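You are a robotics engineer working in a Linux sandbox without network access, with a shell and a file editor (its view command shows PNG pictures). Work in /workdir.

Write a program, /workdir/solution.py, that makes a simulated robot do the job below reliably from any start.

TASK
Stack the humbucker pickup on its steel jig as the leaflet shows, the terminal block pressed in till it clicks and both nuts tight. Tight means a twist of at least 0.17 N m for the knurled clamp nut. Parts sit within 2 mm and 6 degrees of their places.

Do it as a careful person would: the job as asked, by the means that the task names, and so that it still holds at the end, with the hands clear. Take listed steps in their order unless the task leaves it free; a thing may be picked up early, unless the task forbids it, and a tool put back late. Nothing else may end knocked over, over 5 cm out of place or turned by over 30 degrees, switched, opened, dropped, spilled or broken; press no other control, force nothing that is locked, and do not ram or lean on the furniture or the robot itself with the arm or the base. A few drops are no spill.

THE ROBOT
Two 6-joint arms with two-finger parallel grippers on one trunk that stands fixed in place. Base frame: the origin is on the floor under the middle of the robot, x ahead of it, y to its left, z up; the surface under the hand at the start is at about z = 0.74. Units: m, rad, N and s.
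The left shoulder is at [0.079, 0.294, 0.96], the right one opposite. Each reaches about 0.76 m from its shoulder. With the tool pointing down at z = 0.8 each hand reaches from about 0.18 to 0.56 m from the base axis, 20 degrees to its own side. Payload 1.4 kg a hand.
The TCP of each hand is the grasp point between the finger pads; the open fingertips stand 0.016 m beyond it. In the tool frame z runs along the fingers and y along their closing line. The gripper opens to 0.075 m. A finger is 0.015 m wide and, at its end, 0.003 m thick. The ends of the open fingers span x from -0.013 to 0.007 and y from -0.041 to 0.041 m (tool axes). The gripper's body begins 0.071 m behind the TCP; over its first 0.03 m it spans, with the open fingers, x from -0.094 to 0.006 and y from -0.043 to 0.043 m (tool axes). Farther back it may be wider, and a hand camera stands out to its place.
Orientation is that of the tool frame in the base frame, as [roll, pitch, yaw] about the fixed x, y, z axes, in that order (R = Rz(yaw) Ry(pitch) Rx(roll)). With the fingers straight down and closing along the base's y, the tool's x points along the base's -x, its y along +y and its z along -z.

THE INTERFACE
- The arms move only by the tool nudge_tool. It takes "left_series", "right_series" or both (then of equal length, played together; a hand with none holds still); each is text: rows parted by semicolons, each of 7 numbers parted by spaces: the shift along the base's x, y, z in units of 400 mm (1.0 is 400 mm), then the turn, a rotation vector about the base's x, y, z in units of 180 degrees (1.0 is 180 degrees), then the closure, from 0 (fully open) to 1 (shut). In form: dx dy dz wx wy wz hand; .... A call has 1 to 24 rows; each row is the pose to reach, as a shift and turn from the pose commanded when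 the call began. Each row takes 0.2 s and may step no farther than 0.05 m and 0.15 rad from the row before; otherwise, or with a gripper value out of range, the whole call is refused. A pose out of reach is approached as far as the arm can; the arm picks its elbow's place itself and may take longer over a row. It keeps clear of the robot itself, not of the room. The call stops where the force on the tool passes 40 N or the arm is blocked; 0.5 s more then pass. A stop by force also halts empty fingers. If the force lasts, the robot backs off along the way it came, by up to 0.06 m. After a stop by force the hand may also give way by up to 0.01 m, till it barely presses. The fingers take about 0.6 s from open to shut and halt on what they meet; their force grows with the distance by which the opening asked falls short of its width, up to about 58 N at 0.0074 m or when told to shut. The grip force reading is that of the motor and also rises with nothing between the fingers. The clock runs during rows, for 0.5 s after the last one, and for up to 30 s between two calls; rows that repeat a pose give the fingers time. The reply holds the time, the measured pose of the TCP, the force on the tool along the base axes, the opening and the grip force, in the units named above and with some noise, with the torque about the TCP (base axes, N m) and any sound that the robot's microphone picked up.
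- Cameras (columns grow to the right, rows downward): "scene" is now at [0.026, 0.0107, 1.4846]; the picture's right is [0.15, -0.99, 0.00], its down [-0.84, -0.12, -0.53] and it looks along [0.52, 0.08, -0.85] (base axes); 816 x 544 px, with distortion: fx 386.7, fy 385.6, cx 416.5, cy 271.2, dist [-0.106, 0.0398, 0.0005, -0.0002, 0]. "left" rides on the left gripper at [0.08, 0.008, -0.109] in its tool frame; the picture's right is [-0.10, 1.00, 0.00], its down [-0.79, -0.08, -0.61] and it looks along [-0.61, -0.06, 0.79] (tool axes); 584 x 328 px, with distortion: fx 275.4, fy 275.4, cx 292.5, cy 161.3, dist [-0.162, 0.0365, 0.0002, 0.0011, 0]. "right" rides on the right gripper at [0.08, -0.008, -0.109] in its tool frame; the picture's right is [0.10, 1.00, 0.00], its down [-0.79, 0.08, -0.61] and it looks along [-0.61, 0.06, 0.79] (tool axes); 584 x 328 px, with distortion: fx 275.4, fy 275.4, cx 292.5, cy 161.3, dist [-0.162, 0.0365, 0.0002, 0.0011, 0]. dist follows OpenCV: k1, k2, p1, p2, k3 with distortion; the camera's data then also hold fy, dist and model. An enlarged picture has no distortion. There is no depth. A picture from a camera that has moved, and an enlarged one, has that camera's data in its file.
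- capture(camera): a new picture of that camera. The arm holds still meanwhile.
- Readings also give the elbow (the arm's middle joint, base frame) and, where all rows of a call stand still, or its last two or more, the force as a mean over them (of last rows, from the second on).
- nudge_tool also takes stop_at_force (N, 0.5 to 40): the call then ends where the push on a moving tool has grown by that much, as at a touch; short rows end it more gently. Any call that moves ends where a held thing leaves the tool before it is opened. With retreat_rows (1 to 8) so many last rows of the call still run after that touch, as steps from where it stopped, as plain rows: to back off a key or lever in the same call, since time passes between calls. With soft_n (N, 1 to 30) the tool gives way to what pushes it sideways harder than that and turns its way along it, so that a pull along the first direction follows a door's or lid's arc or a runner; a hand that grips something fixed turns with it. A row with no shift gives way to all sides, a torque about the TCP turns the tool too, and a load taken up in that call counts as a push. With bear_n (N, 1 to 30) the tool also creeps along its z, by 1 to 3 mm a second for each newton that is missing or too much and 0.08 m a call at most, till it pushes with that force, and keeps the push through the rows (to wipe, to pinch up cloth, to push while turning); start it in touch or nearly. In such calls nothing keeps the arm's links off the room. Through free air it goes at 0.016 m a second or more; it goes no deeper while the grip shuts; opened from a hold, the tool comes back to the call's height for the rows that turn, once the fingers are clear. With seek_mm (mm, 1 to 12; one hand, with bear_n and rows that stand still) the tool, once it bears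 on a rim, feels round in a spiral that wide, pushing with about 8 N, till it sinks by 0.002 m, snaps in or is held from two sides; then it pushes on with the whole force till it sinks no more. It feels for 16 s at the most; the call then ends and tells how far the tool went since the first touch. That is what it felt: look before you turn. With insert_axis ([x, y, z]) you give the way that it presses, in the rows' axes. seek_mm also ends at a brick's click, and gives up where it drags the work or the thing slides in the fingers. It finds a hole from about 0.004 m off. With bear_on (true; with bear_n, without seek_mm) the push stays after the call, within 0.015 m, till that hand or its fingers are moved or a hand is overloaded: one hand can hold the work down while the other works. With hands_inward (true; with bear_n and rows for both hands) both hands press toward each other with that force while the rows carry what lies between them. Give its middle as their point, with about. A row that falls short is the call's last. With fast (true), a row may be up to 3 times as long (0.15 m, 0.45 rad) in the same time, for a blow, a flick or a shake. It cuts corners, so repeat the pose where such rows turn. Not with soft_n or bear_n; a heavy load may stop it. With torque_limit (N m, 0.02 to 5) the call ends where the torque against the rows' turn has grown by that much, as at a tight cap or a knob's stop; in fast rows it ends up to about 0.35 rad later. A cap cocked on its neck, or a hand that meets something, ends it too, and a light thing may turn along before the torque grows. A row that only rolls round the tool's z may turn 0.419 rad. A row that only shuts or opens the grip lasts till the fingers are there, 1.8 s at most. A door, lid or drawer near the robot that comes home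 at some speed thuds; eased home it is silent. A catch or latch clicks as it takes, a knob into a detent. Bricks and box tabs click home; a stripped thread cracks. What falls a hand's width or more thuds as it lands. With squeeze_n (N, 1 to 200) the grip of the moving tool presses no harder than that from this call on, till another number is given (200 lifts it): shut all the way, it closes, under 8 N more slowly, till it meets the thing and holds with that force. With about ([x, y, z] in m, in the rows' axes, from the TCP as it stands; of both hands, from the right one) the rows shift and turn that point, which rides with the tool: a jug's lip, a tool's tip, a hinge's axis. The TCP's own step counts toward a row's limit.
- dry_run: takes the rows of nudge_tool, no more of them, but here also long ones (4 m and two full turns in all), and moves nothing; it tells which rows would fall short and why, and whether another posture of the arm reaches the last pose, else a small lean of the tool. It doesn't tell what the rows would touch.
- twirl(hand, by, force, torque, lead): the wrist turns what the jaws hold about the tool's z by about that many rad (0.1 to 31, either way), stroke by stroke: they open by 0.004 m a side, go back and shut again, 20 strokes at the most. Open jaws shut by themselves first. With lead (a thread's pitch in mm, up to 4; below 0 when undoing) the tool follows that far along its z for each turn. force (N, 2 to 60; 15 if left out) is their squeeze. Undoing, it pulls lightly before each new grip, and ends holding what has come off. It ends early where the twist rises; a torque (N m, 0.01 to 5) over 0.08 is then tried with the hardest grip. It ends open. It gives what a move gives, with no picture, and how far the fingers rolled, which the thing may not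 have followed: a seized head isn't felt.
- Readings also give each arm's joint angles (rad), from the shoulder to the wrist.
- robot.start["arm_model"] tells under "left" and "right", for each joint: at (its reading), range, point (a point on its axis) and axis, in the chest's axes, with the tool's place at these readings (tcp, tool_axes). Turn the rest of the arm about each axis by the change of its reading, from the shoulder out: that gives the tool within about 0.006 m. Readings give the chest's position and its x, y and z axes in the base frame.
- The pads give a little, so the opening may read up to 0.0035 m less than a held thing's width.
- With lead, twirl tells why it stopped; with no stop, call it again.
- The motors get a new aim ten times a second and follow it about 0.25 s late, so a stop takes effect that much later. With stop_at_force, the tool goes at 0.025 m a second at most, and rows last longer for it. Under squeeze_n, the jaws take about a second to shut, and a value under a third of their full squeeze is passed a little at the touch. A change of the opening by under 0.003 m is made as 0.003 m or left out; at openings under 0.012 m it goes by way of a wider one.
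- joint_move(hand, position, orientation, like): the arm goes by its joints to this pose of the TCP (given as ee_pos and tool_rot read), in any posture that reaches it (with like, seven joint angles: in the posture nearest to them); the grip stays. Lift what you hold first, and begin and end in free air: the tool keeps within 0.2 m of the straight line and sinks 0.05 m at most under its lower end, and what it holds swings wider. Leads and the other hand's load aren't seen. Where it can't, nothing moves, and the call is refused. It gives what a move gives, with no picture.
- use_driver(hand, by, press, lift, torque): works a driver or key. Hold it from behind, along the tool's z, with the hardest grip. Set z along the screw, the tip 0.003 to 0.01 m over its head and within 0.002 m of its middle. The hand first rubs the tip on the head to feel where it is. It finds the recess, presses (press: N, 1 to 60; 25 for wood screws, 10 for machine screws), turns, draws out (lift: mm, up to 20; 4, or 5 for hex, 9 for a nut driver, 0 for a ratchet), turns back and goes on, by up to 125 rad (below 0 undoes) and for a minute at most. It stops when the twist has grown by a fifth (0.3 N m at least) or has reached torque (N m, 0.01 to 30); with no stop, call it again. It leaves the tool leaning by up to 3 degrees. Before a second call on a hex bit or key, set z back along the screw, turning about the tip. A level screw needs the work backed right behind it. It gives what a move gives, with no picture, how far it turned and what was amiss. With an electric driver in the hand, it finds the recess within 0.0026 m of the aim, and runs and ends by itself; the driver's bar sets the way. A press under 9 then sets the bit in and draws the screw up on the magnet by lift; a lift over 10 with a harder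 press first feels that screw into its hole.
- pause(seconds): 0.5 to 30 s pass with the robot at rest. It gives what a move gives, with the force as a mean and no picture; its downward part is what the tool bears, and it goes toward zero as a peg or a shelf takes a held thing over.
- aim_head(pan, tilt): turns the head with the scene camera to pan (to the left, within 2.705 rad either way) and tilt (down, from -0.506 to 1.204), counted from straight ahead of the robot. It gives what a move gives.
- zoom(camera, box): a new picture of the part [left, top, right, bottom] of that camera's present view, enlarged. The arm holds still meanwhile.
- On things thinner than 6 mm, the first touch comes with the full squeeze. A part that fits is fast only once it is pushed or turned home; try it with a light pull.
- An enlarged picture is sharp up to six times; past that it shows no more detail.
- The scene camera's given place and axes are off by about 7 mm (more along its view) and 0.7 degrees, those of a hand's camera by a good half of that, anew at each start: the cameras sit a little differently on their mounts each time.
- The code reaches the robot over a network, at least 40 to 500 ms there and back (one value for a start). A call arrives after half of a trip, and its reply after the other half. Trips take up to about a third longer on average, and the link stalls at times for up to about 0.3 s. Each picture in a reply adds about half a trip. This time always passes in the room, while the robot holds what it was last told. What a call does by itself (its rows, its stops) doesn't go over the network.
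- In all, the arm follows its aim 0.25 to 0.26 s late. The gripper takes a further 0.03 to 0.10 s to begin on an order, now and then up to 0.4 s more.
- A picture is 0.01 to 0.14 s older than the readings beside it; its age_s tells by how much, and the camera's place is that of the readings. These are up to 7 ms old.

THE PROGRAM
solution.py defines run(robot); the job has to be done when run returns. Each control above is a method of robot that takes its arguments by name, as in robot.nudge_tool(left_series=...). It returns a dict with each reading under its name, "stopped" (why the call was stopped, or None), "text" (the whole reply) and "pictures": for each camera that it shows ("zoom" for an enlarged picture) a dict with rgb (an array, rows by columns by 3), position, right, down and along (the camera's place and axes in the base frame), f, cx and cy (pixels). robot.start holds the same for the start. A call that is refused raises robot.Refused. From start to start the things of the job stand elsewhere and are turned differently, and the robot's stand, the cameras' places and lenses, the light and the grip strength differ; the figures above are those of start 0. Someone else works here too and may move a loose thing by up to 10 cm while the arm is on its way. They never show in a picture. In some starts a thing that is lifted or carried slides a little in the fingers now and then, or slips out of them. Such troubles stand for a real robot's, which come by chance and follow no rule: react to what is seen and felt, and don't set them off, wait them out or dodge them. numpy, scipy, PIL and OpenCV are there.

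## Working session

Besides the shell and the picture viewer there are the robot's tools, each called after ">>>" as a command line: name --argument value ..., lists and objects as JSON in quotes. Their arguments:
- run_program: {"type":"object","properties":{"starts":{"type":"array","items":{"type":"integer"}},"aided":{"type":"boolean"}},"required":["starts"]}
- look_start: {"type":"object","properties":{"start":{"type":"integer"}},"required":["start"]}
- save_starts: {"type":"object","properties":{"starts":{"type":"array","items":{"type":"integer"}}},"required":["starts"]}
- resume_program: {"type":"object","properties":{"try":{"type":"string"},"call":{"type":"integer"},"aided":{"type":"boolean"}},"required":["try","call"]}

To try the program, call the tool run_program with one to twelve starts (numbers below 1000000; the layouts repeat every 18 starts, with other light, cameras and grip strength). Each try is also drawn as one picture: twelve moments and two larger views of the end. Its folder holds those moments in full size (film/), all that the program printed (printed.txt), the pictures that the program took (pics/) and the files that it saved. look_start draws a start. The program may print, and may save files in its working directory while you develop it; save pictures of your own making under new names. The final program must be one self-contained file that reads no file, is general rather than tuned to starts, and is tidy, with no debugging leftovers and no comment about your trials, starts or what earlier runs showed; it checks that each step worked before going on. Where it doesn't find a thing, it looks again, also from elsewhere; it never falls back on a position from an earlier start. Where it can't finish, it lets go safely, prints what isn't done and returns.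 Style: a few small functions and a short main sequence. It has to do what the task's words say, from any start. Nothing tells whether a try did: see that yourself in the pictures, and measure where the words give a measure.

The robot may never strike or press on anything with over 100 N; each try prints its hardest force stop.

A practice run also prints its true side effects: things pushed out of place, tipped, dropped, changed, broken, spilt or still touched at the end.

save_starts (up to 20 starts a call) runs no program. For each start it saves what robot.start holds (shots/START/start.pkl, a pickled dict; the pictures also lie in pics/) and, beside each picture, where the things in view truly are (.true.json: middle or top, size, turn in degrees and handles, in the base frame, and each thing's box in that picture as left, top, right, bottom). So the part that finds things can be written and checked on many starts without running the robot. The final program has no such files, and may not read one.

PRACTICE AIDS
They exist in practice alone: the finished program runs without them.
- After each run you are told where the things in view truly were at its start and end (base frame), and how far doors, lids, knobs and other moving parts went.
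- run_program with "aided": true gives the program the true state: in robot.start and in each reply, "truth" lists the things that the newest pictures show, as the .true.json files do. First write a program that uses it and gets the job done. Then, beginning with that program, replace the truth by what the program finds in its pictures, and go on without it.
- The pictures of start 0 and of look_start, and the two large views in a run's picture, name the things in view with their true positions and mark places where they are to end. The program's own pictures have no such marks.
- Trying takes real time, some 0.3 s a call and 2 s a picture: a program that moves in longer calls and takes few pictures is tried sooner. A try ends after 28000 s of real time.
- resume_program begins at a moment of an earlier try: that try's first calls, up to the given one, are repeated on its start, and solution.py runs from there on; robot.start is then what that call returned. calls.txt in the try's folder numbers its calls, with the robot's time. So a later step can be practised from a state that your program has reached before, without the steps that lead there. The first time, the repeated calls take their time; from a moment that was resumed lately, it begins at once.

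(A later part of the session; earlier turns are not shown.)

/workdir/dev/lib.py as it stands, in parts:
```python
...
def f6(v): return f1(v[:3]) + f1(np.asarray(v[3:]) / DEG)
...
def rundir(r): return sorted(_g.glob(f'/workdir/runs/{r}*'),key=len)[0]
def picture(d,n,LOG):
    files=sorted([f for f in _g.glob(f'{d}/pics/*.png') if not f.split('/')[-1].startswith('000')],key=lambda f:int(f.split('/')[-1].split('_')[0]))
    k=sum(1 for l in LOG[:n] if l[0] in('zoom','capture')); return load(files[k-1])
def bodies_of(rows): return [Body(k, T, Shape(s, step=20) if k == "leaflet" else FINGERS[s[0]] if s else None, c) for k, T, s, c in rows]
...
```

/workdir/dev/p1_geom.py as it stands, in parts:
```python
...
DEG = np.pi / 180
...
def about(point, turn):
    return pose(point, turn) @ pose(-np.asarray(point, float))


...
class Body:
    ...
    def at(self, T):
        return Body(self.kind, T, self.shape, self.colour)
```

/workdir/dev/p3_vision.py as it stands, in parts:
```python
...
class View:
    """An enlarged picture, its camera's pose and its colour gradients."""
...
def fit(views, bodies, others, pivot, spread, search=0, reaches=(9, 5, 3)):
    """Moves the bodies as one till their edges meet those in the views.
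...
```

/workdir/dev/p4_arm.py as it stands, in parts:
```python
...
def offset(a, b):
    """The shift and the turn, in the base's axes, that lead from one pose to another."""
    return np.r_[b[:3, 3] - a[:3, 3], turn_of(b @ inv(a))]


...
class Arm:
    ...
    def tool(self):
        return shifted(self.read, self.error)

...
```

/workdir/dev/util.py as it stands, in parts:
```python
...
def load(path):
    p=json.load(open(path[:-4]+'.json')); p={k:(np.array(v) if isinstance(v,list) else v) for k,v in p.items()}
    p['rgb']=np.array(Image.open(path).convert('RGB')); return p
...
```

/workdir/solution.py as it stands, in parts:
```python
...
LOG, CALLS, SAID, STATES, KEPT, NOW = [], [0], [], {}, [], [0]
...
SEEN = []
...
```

```bash
cd /workdir/dev; cat p8_job.py dbg.py build.py show.py lib.py calls.py ed.py
```

```text
# ---------------------------------------------------------------- the job

class Bench:
    """The robot and what it knows of the table: what is fixed, the jig with its stack, and the loose parts."""

    def __init__(self, robot):
        self.robot, self.camera = robot, Camera(robot, "scene")
        self.arms = [Arm(robot, side) for side in ("left", "right")]
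        self.fixed, self.stack, self.loose = [], [], []
        self.taken, self.sure = None, False
        robot.aim_head(pan=0.1, tilt=0.98)
        self.eye = camera_pose(robot.capture(camera="scene")["pictures"]["scene"])

    @property
    def world(self):
        return self.fixed + self.stack + self.loose

    def overview(self):
        """The table round the green mat, as the head sees it with the arms out of the way."""
        for arm in self.arms:
            arm.park()
        whole = self.camera.zoom(self.eye, [[x, y, MAT] for x in (300, 750) for y in (-450, 700)])
        patch = largest(green(whole.rgb), 3)
        if not len(patch):
            raise Trouble("the board is not to be seen")
        corners = whole.on_level(patch, MAT)
        middle = (corners.min(0) + corners.max(0)) / 2 - 15 * X
        return Overview([self.camera.zoom(self.eye, around(middle + [x, y, 0], 165)) for x in (-130, 130) for y in (-295, 0, 295)], middle)

    def survey(self):
        """Finds everything anew."""
        view = self.overview()
        world = find_board(view)
        if not world:
            raise Trouble("the board is not to be seen")
        world += find_leaflet(view, world[0])
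        for body in world:
            view.explain(body, [])
        self.fixed, self.loose = world[:], []
        self.find_stack(view, world)
        for kind in LOOKS:
            missing = sum(step[0] == kind for step in STEPS[len(self.stack):])
            self.loose += find(view, world, kind, missing) if missing else []
        say("survey " + " ".join(f"{b.kind[:2]}{b.colour[:1]}{b.score:.2f}" for b in self.loose), 1); keep(view, self.world)   #D

    def find_stack(self, view, world):
        """Finds the jig with what is stacked on it; a bare jig is taken so that the plate's tab comes to the front."""
        stack = [body.at(body.T) for body in self.stack]
        if not stack or refit(view, stack, world, 2, 4) < 0.55:
            say("looking for the jig", 1)   #D
            lead = max(stack[1:], key=lambda body: ("plate", "cover").count(body.kind) * body.top[2], default=Body("jig", np.eye(4)))
            if not (found := find(view, world[:], lead.kind, 1)):
                raise Trouble("the jig is not to be seen")
            ways = [[body.at(found[0].T @ turn @ inv(lead.T) @ body.T) for body in stack[1:] and stack or [lead]] for turn in HALF_TURN]
            stack = max(ways, key=lambda way: refit(view, way, world, 3, 0) if way[1:] else way[0].T[0, 1])
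        self.stack = stack
        world += stack
        for body in stack:
            view.explain(body, near(world, body))

    def get_bearings(self):
        """Lets each arm find out where its camera and its hand truly are."""
        for arm in self.arms:
            way = unit((self.fixed[0].middle - arm.base) * [1, 1, 0])
            spot = (arm.base + 360 * way) * [1, 1, 0] + 880 * Z
            self.turn_to(arm)
            arm.travel(pose(spot, np.arctan2(way[1], way[0]) * Z) @ pose(turn=175 * DEG * Y))
            arm.calibrate()
            view = arm.look(around(spot + 110 * way - 130 * Z, 300), self.world)
            arm.camera.white = white_of(view.rgb)
            for body in self.fixed[1:4] + self.stack + self.loose:
                if view.shows(view.project(body.corners)).all():
                    refit(view, [body], near(self.world, body) + arm.own(), 1, 0)
            shot(view, self.world + arm.own(), "bearings"); say(f"bearings {arm.side} {view.share:.2f} {f6(arm.error)}", 1)   #D

    def turn_to(self, arm):
        for other in without(self.arms, arm):
            other.park()

    def advance(self):
        """Moves a part for the next step: to its place, or to where it can be taken better."""
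        if not self.sure:
            self.free_hands()
            self.survey()
        if not self.arms[-1].errors:
            self.get_bearings()
        self.sure = False
        kind, colour, guide, at = STEPS[len(self.stack)]
        guide = self.stack[guide]
        parts = [part for part in self.loose if (part.kind, part.colour) == (kind, colour)]
        if not parts:
            raise Trouble("it is not to be seen")
        _, part, arm, T, grip, skew, rest = min((plan(self.arms, self.world, part, guide.T @ pose(at)) for part in parts), key=lambda move: move[0])
        say(f"{len(self.stack)} {kind} {colour} at {f1(part.middle)} {arm.side} cost {_:.0f} tilt {np.arctan2(-T[2, 0], -T[2, 2]) / DEG:.0f} skew {skew / DEG:.0f} rest {rest is not None and f1(rest[:3, 3])}", 1)   #D
        if np.isinf(_):
            raise Trouble("there is no way to take it to its place")
        self.turn_to(arm)
        self.taken = part
        pick(arm, self.world, part, T, grip, skew)
        others = without(self.world, part)
        if rest is None:
            self.fit_in(arm, part, guide, at)
        else:
            part.T = put_by(arm, without(self.world, part), rest)
        self.sure = rest is None or not leans(part)

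    def fit_in(self, arm, part, guide, at):
        """Puts the held part in its place, and sees that it is there."""
        others, arm.heard = without(self.world, part), ""
        try:
            engage(arm, others, self.stack, guide, at)
            {"block": press_home, "nut": screw_down}.get(part.kind, lower)(arm, Ground(others), guide.T @ pose(at))
        except Trouble:
            if arm.opening > 2:     # else it has slipped out, maybe into its place
                raise
        let_go(arm, Ground(others))
        part.T = guide.T @ pose(at)
        if height_of(arm, part, others, self.stack) > 3:
            raise Trouble("it stands too high")
        self.loose.remove(part)
        self.stack.append(part)

    def free_hands(self):
        """Puts down whatever is still held, and draws the hands off."""
        others = without(self.world, self.taken)
        ground = Ground(others)
        for arm in self.arms:
            if arm.held and arm.opening > 2:
                handling = HANDLING[arm.held.kind]
                poses = rests(self.fixed[0], ground, arm.held.kind, handling.rests) + [self.taken.T]
                costs = [tool_costs(arm, ground, T @ handling.equal @ inv(arm.held.T), arm.width, handling.drop + 6).min() for T in poses]
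                put_by(arm, others, poses[np.argmin(costs[:-1] + [99])], False)
            elif arm.asked < OPEN and not arm.parked:
                let_go(arm, ground)


def screw_down(arm, ground, goal):
    raise SystemExit


def run(robot):
    robot = Tap(robot)   #D
    bench = restore(robot) or Bench(robot)
    troubles = 0
    try:
        while len(bench.stack) < min(STOP, len(STEPS)) and troubles < 4:
            checkpoint(bench)   #D
            try:
                bench.advance()
            except Trouble as trouble:
                say(f"TROUBLE {trouble}", 1)
                troubles += 1
        checkpoint(bench)   #D
    except Trouble as trouble:
        say(f"TROUBLE {trouble}", 1)
    finally:
        save()


# ---------------------------------------------------------------- development only
import pickle, os, base64, zlib, time
np.set_printoptions(suppress=True, precision=1, linewidth=220)
LOG, CALLS, SAID, STATES, KEPT, NOW = [], [0], [], {}, [], [0]
STOP, RESUME = %STOP%, %RESUME%
def f1(v): return "[" + " ".join(f"{x:.1f}" for x in v) + "]"
def f6(v): return f1(v[:3]) + f1(np.asarray(v[3:]) / DEG)
def say(text, loud=0):
    SAID.append(f"{CALLS[0]} {text}")
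    if loud: print(SAID[-1] + (f" t{NOW[0]:.0f}" if text[0] != " " else ""))
class Tap:
    def __init__(self, robot): self.robot, self.start, self.Refused = robot, robot.start, robot.Refused
    def __getattr__(self, name):
        def call(**k):
            r = getattr(self.robot, name)(**k); CALLS[0] += 1; NOW[0] = r.get("t", NOW[0])
            LOG.append((name, k, {**r, "pictures": {c: {a: b for a, b in p.items() if a != "rgb"} for c, p in r.get("pictures", {}).items()}}))
            extra = [l for l in r["text"].split("\n") if l and not l.startswith(("left_", "right_", "chest", "head", "t:")) and "joints allow" not in l]
            if r.get("stopped") or any(w in r.get("text", "").lower() for w in ("sound", "heard", "click", "thud", "crack", "out of reach")):
                say(f"  ! {r.get('stopped')} {extra}", 1)
            return r
        return call
SEEN = []
def rows_of(bodies): return [(b.kind, b.T.copy(), b.shape.solids if b.kind == "leaflet" else [k for k, v in FINGERS.items() if v is b.shape], b.colour) for b in bodies]
def bodies_of(rows): return [Body(k, T, Shape(s, step=20) if k == "leaflet" else FINGERS[s[0]] if s else None, c) for k, T, s, c in rows]
def shot(view, bodies, label=""): SEEN.append((CALLS[0], label, view.T.copy(), rows_of(bodies)))
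def keep(view, bodies): KEPT.append((CALLS[0], cv2.imencode(".jpg", view.rgb)[1], view.f, view.centre, view.T, rows_of(bodies)))
def fields(thing): return {k: v for k, v in vars(thing).items() if k not in ("robot", "camera", "reply", "arms", "fixed", "stack", "loose", "held", "taken")}
def checkpoint(bench):
    STATES[CALLS[0]] = pickle.dumps((CALLS[0], fields(bench), fields(bench.camera), [rows_of(b) for b in (bench.fixed, bench.stack, bench.loose)],
                                     [(fields(a), fields(a.camera), rows_of([a.held] if a.held else [])) for a in bench.arms]))
    say(f"checkpoint {len(bench.stack)}")
def restore(robot):
    if not RESUME: return None
    def made(cls, d): thing = cls.__new__(cls); vars(thing).update(d, robot=robot); return thing
    states = pickle.loads(zlib.decompress(base64.b64decode(RESUME)))
    CALLS[0], d, cam, groups, arms = pickle.loads(states[0]); LOG.extend([("old", {}, {})] * CALLS[0])
    bench = made(Bench, d); bench.camera = made(Camera, cam); bench.fixed, bench.stack, bench.loose = map(bodies_of, groups); bench.arms, bench.taken = [], None
    for d, cam, held in arms:
        arm = made(Arm, d); arm.camera, arm.held = made(Camera, cam), (bodies_of(held) + [None])[0]; bench.arms.append(arm)
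    return bench
def save():
    pickle.dump((LOG, SEEN, STATES, KEPT), open("log.pkl", "wb")); open("said.txt", "w").write("\n".join(SAID) + "\n")
# build.py [final] [stop=N] [from=RUN:CALL] [extra pieces...]
import sys,pickle,glob,base64,zlib,re
args=sys.argv[1:]; opt=dict(a.split('=') for a in args if '=' in a); extra=[a for a in args if '=' not in a and a!='final']
src=''.join(open(f).read() for f in sorted(glob.glob('/workdir/dev/p[0-9]_*.py')))
if 'final' in args:
    src=''.join(l for l in src.splitlines(True) if not l.rstrip().endswith('#D'))
else:
    resume=''
    if 'from' in opt:
        r,n=opt['from'].split(':'); S=pickle.load(open(sorted(glob.glob(f'/workdir/runs/{r}*'))[0]+'/log.pkl','rb'))[2]
        resume=base64.b64encode(zlib.compress(pickle.dumps([S[int(n)]]))).decode()
    src+=open('/workdir/dev/dbg.py').read().replace('%STOP%',opt.get('stop','99')).replace('%RESUME%',repr(resume))
    src+=''.join(open(f'/workdir/dev/{p}.py').read() for p in extra)
compile(src,'s','exec'); open('/workdir/solution.py','w').write(src); print(len(src.split('\n')),'lines')
# show.py [x1.4] [raw] RUN sel sel.. RUN sel.. : overlays of the recorded looks
from lib import *
import sys,os; os.system("rm -f /tmp/a.png")
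args=sys.argv[1:]; raw='raw' in args; args=[a for a in args if a!='raw']; k=1; groups=[]; ims=[]
for a in args:
    if a[0]=='x': k=float(a[1:])
    elif '_start' in a: groups.append((a,[]))
    else: groups[-1][1].append(a)
def want(n,label,args):
    for a in args:
        if '-' in a and a[0].isdigit():
            lo,hi=map(int,a.split('-'))
            if lo<=n<=hi: return True
        elif a==str(n) or (not a.isdigit() and a in label): return True
    return not args
for r,sel in groups:
    d=rundir(r); LOG,SEEN,STATES,KEPT=pickle.load(open(d+'/log.pkl','rb'))
    for n,label,T,rows in {n:(n,l,T,r) for n,l,T,r in SEEN}.values():
        if not want(n,label,sel): continue
        v=View(picture(d,n,LOG),T); im=draw(v,[] if raw else bodies_of(rows),k=k)
        if im.shape[1]<600*k: im=np.ascontiguousarray(im[::-1,::-1])
        else: im=cv2.resize(im,None,fx=.715,fy=.715,interpolation=cv2.INTER_AREA)
        cv2.putText(im,f'{r[9:]}: {n} {label}',(4,14),0,.5,(255,255,0),1,cv2.LINE_AA); ims.append(im)
print(len(ims)); sheet(ims[:12],min(len(ims),3 if k==1 else 2 if k<2 else 1),'/tmp/a.png')
import glob as _g
from util import *
for _f in sorted(_g.glob('/workdir/dev/p[0-9]_*.py')): exec(compile(open(_f).read(),_f,'exec'))
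np.set_printoptions(suppress=True,precision=1,linewidth=220)
def f1(v): return "[" + " ".join(f"{x:.1f}" for x in v) + "]"
def f6(v): return f1(v[:3]) + f1(np.asarray(v[3:]) / DEG)
def draw(v,bodies,others=(),k=1,im=None):
    im=cv2.resize(v.rgb,None,fx=k,fy=k,interpolation=cv2.INTER_CUBIC) if im is None else im
    if not bodies: return im
    P,uv,n=outline(v,bodies,others,most=2500); s=support(v,uv,n)
    for (u,w),q in zip(uv,s): cv2.circle(im,(int(((u+.5)*k-.5)*16),int(((w+.5)*k-.5)*16)),6,(0,255,0) if q>.3 else (255,0,255),-1,cv2.LINE_AA,4)
    return im
def calib(vs,B):
    S=[b for b in B if b.kind in('jig','plate','cover')]; piv=pose([500,S[0].T[1,3],760])
    for srch,sp in((25,[15,15,5,.01,.01,.01]),(3,[15,15,15,.02,.02,.02]),(0,[15,15,15,.02,.02,.02])):
        M,sh=fit(vs,S,[],piv,sp,srch)
        for v in vs: v.T=inv(M)@v.T
    return sh
def rundir(r): return sorted(_g.glob(f'/workdir/runs/{r}*'),key=len)[0]
def picture(d,n,LOG):
    files=sorted([f for f in _g.glob(f'{d}/pics/*.png') if not f.split('/')[-1].startswith('000')],key=lambda f:int(f.split('/')[-1].split('_')[0]))
    k=sum(1 for l in LOG[:n] if l[0] in('zoom','capture')); return load(files[k-1])
def bodies_of(rows): return [Body(k, T, Shape(s, step=20) if k == "leaflet" else FINGERS[s[0]] if s else None, c) for k, T, s, c in rows]
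def say(*a): print(a[0])
def shot(*a): pass
import os as _o; _o.system('rm -f /tmp/a.png')
from lib import *
import sys
d=rundir(sys.argv[1]); LOG=pickle.load(open(d+'/log.pkl','rb'))[0]; a,b=map(int,sys.argv[2].split('-'))
for n in range(a,min(b,len(LOG))+1):
    name,k,r=LOG[n-1]
    if name!='nudge_tool': continue
    s='left' if 'left_series' in k else 'right'; last=np.array(k[s+'_series'].split(';')[-1].split(),float)
    print(n,s[0],f"{r['t']:.1f}",'cmd',f1(last[:3]*400),'pos',f1(1000*np.array(r[s+'_ee_pos'])),'F',r[s+'_contact_force'],'M',r[s+'_moment'],'q',np.round(r[s+'_joint angles'],2).tolist(),f"w{1000*r[s+'_gripper_width']:.1f}",r['stopped'] or '')
def ed(f,*pairs):
    s=open(f'/workdir/dev/{f}.py').read()
    for a,b in zip(pairs[::2],pairs[1::2]):
        if isinstance(a,tuple):
            i=s.index(a[0]); j=s.index(a[1],i) if a[1] else len(s); s=s[:i]+b+s[j:]
        else:
            assert s.count(a)==1,(s.count(a),a); s=s.replace(a,b)
    open(f'/workdir/dev/{f}.py','w').write(s)
```

```bash
cd /workdir/dev; export OMP_NUM_THREADS=1 OPENBLAS_NUM_THREADS=1; ls ../runs | tail -8; python - <<'E'
from lib import *
seen=set()
for r in ('021_start0','021_start2','021_start5','021_start9'):
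    d=rundir(r); LOG=pickle.load(open(d+'/log.pkl','rb'))[0]
    for n,(name,k,rep) in enumerate(LOG,1):
        if 'out of reach' in rep.get('text','') or rep.get('stopped'):
            print(r,n,name,rep.get('stopped'),[l for l in rep['text'].split('\n') if not l.startswith(('left_','right_','chest','head','t:'))], [kk for kk in rep if not kk.startswith(('left_','right_'))])
E
grep -n "checkpoint" ../runs/021_start2*/said.txt | tail -5; grep -n "checkpoint" ../runs/021_start0*/said.txt | tail -3
```

```text
020_start0
020_start2
020_start5
020_start9
021_start0
021_start2
021_start5
021_start9
021_start0 108 nudge_tool None ["left hand out of reach, approached as far as the arm can: row 4 (row 4: the arm can't take that pose from this posture; short by 0.008 m and 0.0 rad)", "left joints allow a turn about the tool's z of: [0.175, -0.349]"] ['stopped', 'text', 't', 'left hand out of reach, approached as far as the arm can', "left joints allow a turn about the tool's z of", 'chest position', 'chest axes', 'head pan, tilt', 'pictures']
021_start0 130 nudge_tool None ["left hand out of reach, approached as far as the arm can: row 9 (row 9: the arm can't take that pose from this posture; short by 0.007 m and 0.017 rad)", "left joints allow a turn about the tool's z of: [1.047, 0.0]"] ['stopped', 'text', 't', 'left hand out of reach, approached as far as the arm can', "left joints allow a turn about the tool's z of", 'chest position', 'chest axes', 'head pan, tilt', 'pictures']
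021_start0 131 nudge_tool None ["left hand out of reach, approached as far as the arm can: row 2 (row 2: the arm can't take that pose from this posture; short by 0.007 m and 0.017 rad)", "left joints allow a turn about the tool's z of: [1.047, 0.0]"] ['stopped', 'text', 't', 'left hand out of reach, approached as far as the arm can', "left joints allow a turn about the tool's z of", 'chest position', 'chest axes', 'head pan, tilt', 'pictures']
021_start0 132 nudge_tool None ["left hand out of reach, approached as far as the arm can: row 1 (row 1: the arm can't take that pose from this posture; short by 0.004 m and 0.0 rad)", "left joints allow a turn about the tool's z of: [1.047, 0.0]"] ['stopped', 'text', 't', 'left hand out of reach, approached as far as the arm can', "left joints allow a turn about the tool's z of", 'chest position', 'chest axes', 'head pan, tilt', 'pictures']
021_start0 135 nudge_tool None ["left hand out of reach, approached as far as the arm can: row 2 (row 2: the arm can't take that pose from this posture; short by 0.004 m and 0.017 rad)", "left joints allow a turn about the tool's z of: [1.047, 0.0]"] ['stopped', 'text', 't', 'left hand out of reach, approached as far as the arm can', "left joints allow a turn about the tool's z of", 'chest position', 'chest axes', 'head pan, tilt', 'pictures']
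021_start0 140 nudge_tool None ["left hand out of reach, approached as far as the arm can: row 1 (row 1: the arm can't take that pose from this posture; short by 0.005 m and 0.017 rad)", "left joints allow a turn about the tool's z of: [1.047, 0.0]"] ['stopped', 'text', 't', 'left hand out of reach, approached as far as the arm can', "left joints allow a turn about the tool's z of", 'chest position', 'chest axes', 'head pan, tilt', 'pictures']
021_start2 412 nudge_tool None ['left hand out of reach, approached as far as the arm can: row 4 (row 4: the arm is stretched; short by 0.007 m and 0.0 rad)', "left joints allow a turn about the tool's z of: [0.349, -0.524]"] ['stopped', 'text', 't', 'left hand out of reach, approached as far as the arm can', "left joints allow a turn about the tool's z of", 'chest position', 'chest axes', 'head pan, tilt', 'pictures']
021_start2 448 nudge_tool None ["left hand out of reach, approached as far as the arm can: row 6 (row 6: the arm would meet the robot's body; short by 0.005 m and 0.0 rad)", "left joints allow a turn about the tool's z of: [1.571, 0.0]"] ['stopped', 'text', 't', 'left hand out of reach, approached as far as the arm can', "left joints allow a turn about the tool's z of", 'chest position', 'chest axes', 'head pan, tilt', 'pictures']
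021_start2 449 nudge_tool None ["left hand out of reach, approached as far as the arm can: row 1 (row 1: the arm would meet the robot's body; short by 0.007 m and 0.0 rad)", "left joints allow a turn about the tool's z of: [1.571, 0.0]"] ['stopped', 'text', 't', 'left hand out of reach, approached as far as the arm can', "left joints allow a turn about the tool's z of", 'chest position', 'chest axes', 'head pan, tilt', 'pictures']
021_start2 450 nudge_tool None ["left hand out of reach, approached as far as the arm can: row 1 (row 1: the arm would meet the robot's body; short by 0.024 m and 0.07 rad)", "left joints allow a turn about the tool's z of: [1.571, 0.0]"] ['stopped', 'text', 't', 'left hand out of reach, approached as far as the arm can', "left joints allow a turn about the tool's z of", 'chest position', 'chest axes', 'head pan, tilt', 'pictures']
021_start2 451 nudge_tool None ["left hand out of reach, approached as far as the arm can: row 1 (row 1: the arm would meet the robot's body; short by 0.006 m and 0.035 rad)", "left joints allow a turn about the tool's z of: [1.571, 0.0]"] ['stopped', 'text', 't', 'left hand out of reach, approached as far as the arm can', "left joints allow a turn about the tool's z of", 'chest position', 'chest axes', 'head pan, tilt', 'pictures']
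021_start2 459 nudge_tool stopped in row 6 (left hand): the force on the tool passed its limit at 67 N (the readings are from after the stop); the commanded pose is now the measured one ["left joints allow a turn about the tool's z of: [1.222, -1.222]", 'stops so far: 1, the hardest at 67 N', 'stopped in row 6 (left hand): the force on the tool passed its limit at 67 N (the readings are from after the stop); the commanded pose is now the measured one'] ['stopped', 'text', 't', "left joints allow a turn about the tool's z of", 'chest position', 'chest axes', 'head pan, tilt', 'stops so far', 'stopped in row 6 (left hand)', 'pictures']
021_start5 334 nudge_tool None ['right hand out of reach, approached as far as the arm can: row 18 (row 18: the arm is stretched; short by 0.006 m and 0.0 rad)', "right joints allow a turn about the tool's z of: [0.0, -1.571]"] ['stopped', 'text', 't', 'right hand out of reach, approached as far as the arm can', "right joints allow a turn about the tool's z of", 'chest position', 'chest axes', 'head pan, tilt', 'pictures']
021_start5 383 nudge_tool None ["right hand out of reach, approached as far as the arm can: row 21 (row 21: the arm can't take that pose from this posture; short by 0.008 m and 0.0 rad)", "right joints allow a turn about the tool's z of: [0.0, -1.571]"] ['stopped', 'text', 't', 'right hand out of reach, approached as far as the arm can', "right joints allow a turn about the tool's z of", 'chest position', 'chest axes', 'head pan, tilt', 'pictures']
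021_start5 386 nudge_tool None ["right hand out of reach, approached as far as the arm can: row 2 (row 2: the arm can't take that pose from this posture; short by 0.004 m and 0.0 rad)", "right joints allow a turn about the tool's z of: [0.0, -1.571]"] ['stopped', 'text', 't', 'right hand out of reach, approached as far as the arm can', "right joints allow a turn about the tool's z of", 'chest position', 'chest axes', 'head pan, tilt', 'pictures']
228:362 checkpoint 14
247:390 checkpoint 14
260:417 checkpoint 14
271:446 checkpoint 14
281:460 checkpoint 14
91:149 checkpoint 3
94:156 checkpoint 3
97:163 checkpoint 3
```

```bash
cd /workdir/dev; export OMP_NUM_THREADS=1 OPENBLAS_NUM_THREADS=1
for s in 0 2 5 9; do echo start $s; grep -h " wide " ../runs/021_start$s*/said.txt | awk '{printf "%s/%s ", $3, $4}'; echo; grep -h "  close " ../runs/021_start$s*/said.txt | awk '{printf "%s ", $3}'; echo;  grep -h " pick " ../runs/021_start$s*/said.txt | awk '{printf "%s/%s/%s ", $3,$4,$6}'; echo; done; grep -v checkpoint ../runs/021_start9*/said.txt | grep -E "TROUBLE|hold|closed|^[0-9]+ [0-9]+ " | cut -c1-150 | head -40
```

```text
start 0
0.68/0.75 0.72/0.79 0.83/0.82 
0.74 0.49 0.59 0.54 0.72 0.60 0.51 0.57 0.60 0.44 0.22 
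0.67/0.84/0.68 0.00/0.78/0.53 0.73/0.95/0.80 0.00/0.86/0.76 0.00/0.84/0.73 0.86/0.89/0.85 0.00/0.96/0.89 0.86/0.86/0.95 0.00/0.79/0.95 
start 2
0.83/0.95 0.67/0.67 0.87/0.88 0.85/0.91 0.80/0.81 0.78/0.83 0.86/0.88 0.83/0.84 0.89/0.85 0.88/0.85 0.86/0.83 0.79/0.76 0.91/0.84 0.86/0.73 0.91/1.00 
0.82 0.54 0.60 0.54 0.54 0.53 0.59 0.53 0.78 0.80 0.83 0.53 0.54 0.63 0.60 0.63 0.72 0.55 0.62 0.62 0.65 0.67 0.49 0.71 0.69 0.74 0.55 0.58 0.58 0.90 0.48 0.41 
0.75/0.92/0.65 0.00/0.93/0.68 0.00/0.86/0.67 0.67/0.90/1.00 0.00/0.81/0.97 0.79/0.99/0.88 0.00/0.98/0.86 0.71/0.88/0.94 0.00/0.92/0.95 0.77/0.97/0.98 0.00/0.93/0.97 0.93/0.98/0.71 0.00/0.84/0.95 0.90/0.95/0.77 0.00/0.93/0.96 0.69/0.93/0.91 0.00/0.94/0.99 0.88/0.91/0.92 0.00/0.98/1.00 0.00/0.97/1.00 0.00/0.98/1.00 0.68/0.89/0.25 0.00/0.96/0.22 0.00/0.97/0.21 0.87/0.85/0.29 0.00/0.87/0.28 0.89/0.90/0.24 0.00/0.91/0.22 0.92/0.95/0.20 0.00/0.94/0.14 0.73/0.95/0.94 0.00/0.88/0.92 0.00/0.88/0.94 0.00/0.89/0.92 0.85/0.97/1.00 0.00/0.49/1.00 0.00/1.00/1.00 0.00/0.98/1.00 0.00/0.97/1.00 0.91/0.99/1.00 0.00/0.70/1.00 0.00/0.81/1.00 0.81/1.00/0.88 0.00/0.51/0.26 0.00/0.35/0.13 0.00/0.36/0.12 0.76/0.00/0.00 
start 5
0.66/0.72 0.80/0.89 0.83/0.86 0.86/0.90 0.83/0.88 0.84/0.82 0.58/0.53 0.80/0.84 0.75/0.64 0.76/0.71 0.36/0.28 0.86/0.82 0.56/0.50 0.83/0.80 0.85/0.85 
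0.67 0.65 0.67 0.74 0.83 0.81 0.65 0.70 0.65 0.72 0.67 0.52 0.14 0.16 0.16 0.50 0.44 0.33 0.39 0.46 0.42 0.50 0.47 0.53 0.50 0.45 0.46 0.48 0.47 0.54 0.20 0.56 0.86 
0.74/0.81/0.74 0.00/0.64/0.64 0.00/0.77/0.59 0.00/0.79/0.58 0.86/0.95/0.95 0.00/0.87/0.92 0.81/0.88/0.86 0.00/0.99/0.89 0.85/0.86/0.93 0.00/0.83/0.98 0.00/0.88/0.96 0.00/0.88/0.95 0.87/0.95/0.94 0.00/0.88/0.94 0.80/0.86/0.98 0.00/0.90/0.97 0.83/0.94/0.87 0.00/0.92/0.98 0.75/0.88/0.92 0.00/0.60/1.00 0.00/0.58/0.99 0.82/0.86/0.76 0.00/0.61/0.54 0.00/0.60/0.58 0.82/0.91/0.35 0.00/0.89/0.23 0.00/0.83/0.22 0.85/0.80/0.20 0.00/0.81/0.38 0.82/0.89/0.47 0.00/0.70/0.31 0.00/0.90/0.32 0.87/0.87/0.28 0.00/0.84/0.27 0.89/0.87/0.29 0.00/0.68/0.18 0.81/0.93/0.29 0.00/0.88/0.29 0.83/0.99/0.88 0.00/0.95/0.35 
start 9
0.65/0.74 0.65/0.87 0.71/0.78 0.71/0.77 
0.71 0.75 0.76 0.64 0.60 0.67 0.47 0.55 
0.72/0.86/0.73 0.00/0.78/0.65 0.00/0.79/0.63 0.94/0.87/0.96 0.00/0.75/0.85 0.85/0.91/0.88 0.00/0.95/0.88 0.84/0.89/0.87 0.00/0.93/0.86 0.85/0.41/0.00 0.00/0.21/0.00 0.89/0.94/0.87 0.00/0.93/0.86 
29 1 plate  at [429.1 276.0 766.1] left cost 2 tilt 5 skew 0 rest False
39  closed 57.3 of 58 force 56.2 moved [1.4 1.4 0.9][0.1 -0.1 -1.4]
43   hold 0.88 [-0.3 0.4 2.0][0.2 0.0 0.8] tries (0.0, 0, 1)
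45   close 0.71 [-0.1 0.0 -0.2] hold 0.88 [0.1 -0.1 -0.1][-0.2 -0.3 -0.0] err [5.2 10.3 0.5][1.0 0.8 -1.3]
47   close 0.75 [0.0 -0.0 0.0] hold 0.87 [0.1 -0.1 -0.1][-0.0 -0.2 0.1] err [5.3 9.3 1.2][1.0 0.8 -1.3]
49   close 0.76 [0.0 0.0 0.0] hold 0.88 [0.0 -0.0 -0.0][-0.0 -0.2 0.0] err [5.6 9.6 0.8][1.0 0.8 -1.3]
58 2 block  at [623.9 -97.2 756.0] right cost 24 tilt 35 skew 20 rest [308.0 104.3 745.0]
69  closed 17.0 of 18 force 55.8 moved [-0.6 0.9 0.6][0.0 -0.3 0.7]
73   hold 0.84 [-0.1 -0.2 -0.6][-1.4 0.0 0.1] tries (0.0, 0, 1)
77 2 block  at [305.0 105.4 745.0] left cost 9 tilt -35 skew 0 rest False
88  closed 17.0 of 18 force 55.6 moved [1.2 -0.1 0.0][-0.3 0.1 -0.4]
92   hold 0.66 [0.1 0.1 -0.5][0.0 -0.2 -0.0] tries (0.0, 0, 1)
94   close 0.64 [-0.0 -0.0 -0.0] hold 0.67 [-0.0 -0.2 0.0][0.1 -0.0 -0.2] err [4.8 11.4 -4.8][2.8 1.3 -0.8]
100 TROUBLE it doesn't click
116 2 block  at [307.2 109.4 745.0] left cost 9 tilt -35 skew 0 rest False
124  closed 17.0 of 18 force 56.0 moved [-3.2 -1.5 -0.1][-0.3 0.6 -1.1]
128   hold 0.76 [0.0 -0.0 -0.2][0.0 0.1 -0.0] tries (0.0, 0, 1)
130   close 0.60 [0.0 -0.0 0.0] hold 0.71 [-0.0 -0.2 0.1][0.0 0.0 -0.1] err [5.2 10.4 -5.2][3.1 0.8 -0.8]
133   close 0.67 [-0.0 -0.0 -0.0] hold 0.77 [-0.0 -0.0 -0.1][1.1 -0.0 -0.1] err [5.4 11.9 -4.0][3.1 0.8 -0.8]
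135   close 0.47 [0.0 -0.0 -0.0] hold 0.71 [0.0 0.0 0.1][-0.4 0.0 -0.1] err [5.3 12.5 -5.1][3.1 0.8 -0.8]
142 TROUBLE it doesn't click
158 2 block  at [307.7 109.7 745.0] left cost 9 tilt -35 skew 0 rest False
165 TROUBLE it is not where it was
176 2 block  at [290.6 177.5 745.0] left cost 9 tilt -35 skew 0 rest False
184  closed 17.0 of 18 force 56.1 moved [-0.6 -1.3 0.2][-0.8 0.7 -0.5]
188   hold 0.76 [0.0 -0.0 0.0][-0.0 0.0 -0.0] tries (0.0, 0, 1)
190   close 0.55 [0.0 -0.0 -0.0] hold 0.67 [0.0 -0.2 0.2][0.4 -0.1 -0.1] err [5.5 11.3 -4.9][3.2 0.8 -0.7]
197 TROUBLE it doesn't click
```

```bash
cd /workdir/dev; export OMP_NUM_THREADS=1 OPENBLAS_NUM_THREADS=1; grep -E " wide |TROUBLE" ../runs/021_start5*/said.txt | cut -c1-170 | tail -14; cat > t_w.py <<'E'
from lib import *
import sys,time
d=rundir('021_start5'); LOG,SEEN,STATES,KEPT=pickle.load(open(d+'/log.pkl','rb'))
for n,label,T,rows in SEEN:
    if label in('wide','nojig','lost') and n>=205:
        view=View(picture(d,n,LOG),T); B=bodies_of(rows)
        own=B[-3:]; scene=B[:-3]; tool=own[0].T
        t=time.time(); res=[]
        s0=fit([view],scene,own,tool,[3]*3+[.015]*3,5)[1]
        if s0>.66: continue
        for roll in (0,-2,2,-4,4,-6,6):
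            start = about(tool[:3, 3], roll * DEG * view.T[:3, 2])
            for search in (22, 3):
                step, share = fit([view], [b.at(start @ b.T) for b in scene], own, tool, [6] * 3 + [0.05] * 3, search, (9, 6, 4, 3))
                start = step @ start
            res.append(f'{roll}:{share:.2f}{f6(offset(tool,start@tool))}')
        print(n,label,f'{s0:.2f} t{time.time()-t:.1f}',*res,sep='\n   ')
E
python t_w.py
```

```text
188  wide 0.84 0.82 stack [0.1 0.1 0.0][0.0 -0.0 0.0] err [13.8 2.3 1.1][1.6 -0.2 -3.2] miss [1.3 0.6 16.5][-0.6 -1.0 -0.4]
210  wide 0.58 0.53 stack [-0.0 -0.1 0.0][-0.0 -0.0 0.1] err [-2.3 15.4 0.5][2.3 -3.6 1.1] miss [-2.0 0.3 10.0][-0.6 -1.5 0.1]
238  wide 0.80 0.84 stack [-0.2 0.1 0.0][-0.0 0.0 0.3] err [5.9 4.1 8.5][3.6 -4.1 0.8] miss [1.9 -4.5 10.5][1.2 -0.1 -0.2]
283  wide 0.75 0.64 stack [-0.0 -0.3 0.0][0.0 -0.0 -0.4] err [12.7 3.7 0.7][1.5 -0.1 -3.2] miss [1.2 1.6 15.3][-0.4 -1.1 -0.1]
302  wide 0.76 0.71 stack [-0.1 -0.1 0.0][0.0 -0.0 -0.0] err [13.3 3.4 -1.9][1.7 -0.8 -2.3] miss [-1.1 2.4 12.6][-0.9 -0.2 -0.3]
336  wide 0.36 0.28
336 TROUBLE the jig is not where it was
363  wide 0.86 0.82 stack [-0.0 -0.1 0.0][0.0 -0.0 -0.1] err [17.1 -0.5 2.0][1.3 0.9 -3.2] miss [3.3 -1.0 15.5][1.1 0.5 -0.2]
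385  wide 0.56 0.50 stack [-0.2 0.2 0.0][-0.0 -0.0 0.4] err [-4.9 10.1 3.2][2.8 -3.9 1.3] miss [-21.0 -3.8 12.8][-0.1 2.2 -0.2]
387 TROUBLE it doesn't sit in the grip as it should
414  wide 0.83 0.80 stack [-0.0 0.1 0.0][0.0 -0.0 -0.2] err [16.7 -0.6 2.3][1.5 0.9 -3.2] miss [1.6 -0.9 16.3][1.5 -0.4 0.1]
432  wide 0.85 0.85 stack [0.0 0.0 0.0][-0.0 -0.0 0.1] err [15.5 0.1 -0.1][1.1 -0.4 -2.7] miss [0.6 -0.9 14.5][0.0 0.8 -0.3]
442 TROUBLE it is not to be seen in its place
453 TROUBLE the jig is not to be seen
210
   wide
   0.59 t0.6
   0:0.64[0.1 4.3 0.0][-0.3 0.0 -0.1]
   -2:0.47[-2.3 -2.3 0.9][-1.6 -2.0 0.0]
   2:0.84[0.1 13.8 -0.2][-0.6 -0.0 -0.3]
   -4:0.47[-3.1 -1.7 1.6][-1.9 -2.7 0.2]
   4:0.84[0.2 13.8 -0.3][-0.5 -0.0 -0.2]
   -6:0.54[-3.1 -1.7 2.4][-1.3 -2.6 -0.0]
   6:0.83[0.2 13.9 -0.3][-0.6 -0.0 -0.2]
336
   nojig
   0.36 t0.6
   0:0.39[2.0 8.5 -13.7][-1.5 -1.1 -0.1]
   -2:0.38[1.5 4.6 -12.7][-1.3 -1.1 0.7]
   2:0.38[1.8 10.0 -6.9][-2.5 0.5 -1.8]
   -4:0.32[-1.0 10.1 -12.2][-3.3 -3.0 1.4]
   4:0.35[3.4 9.2 -6.6][-0.9 0.9 0.3]
   -6:0.27[-5.1 1.3 -5.2][-2.6 -5.6 1.6]
   6:0.35[6.6 4.4 -8.6][3.6 4.6 -2.8]
385
   wide
   0.51 t0.6
   0:0.51[0.2 -0.6 0.3][0.1 0.2 -0.3]
   -2:0.47[-2.5 -1.1 2.1][-1.2 -2.0 0.2]
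   2:0.54[0.4 -0.5 0.5][-0.2 0.2 -0.2]
   -4:0.48[-3.7 -1.6 2.6][-0.7 -3.0 0.1]
   4:0.81[-0.1 13.6 0.0][-0.2 -0.2 -0.0]
   -6:0.44[-4.3 0.3 -1.6][-0.5 -4.2 0.6]
   6:0.61[-0.2 11.7 1.7][-0.6 0.4 -1.0]
```

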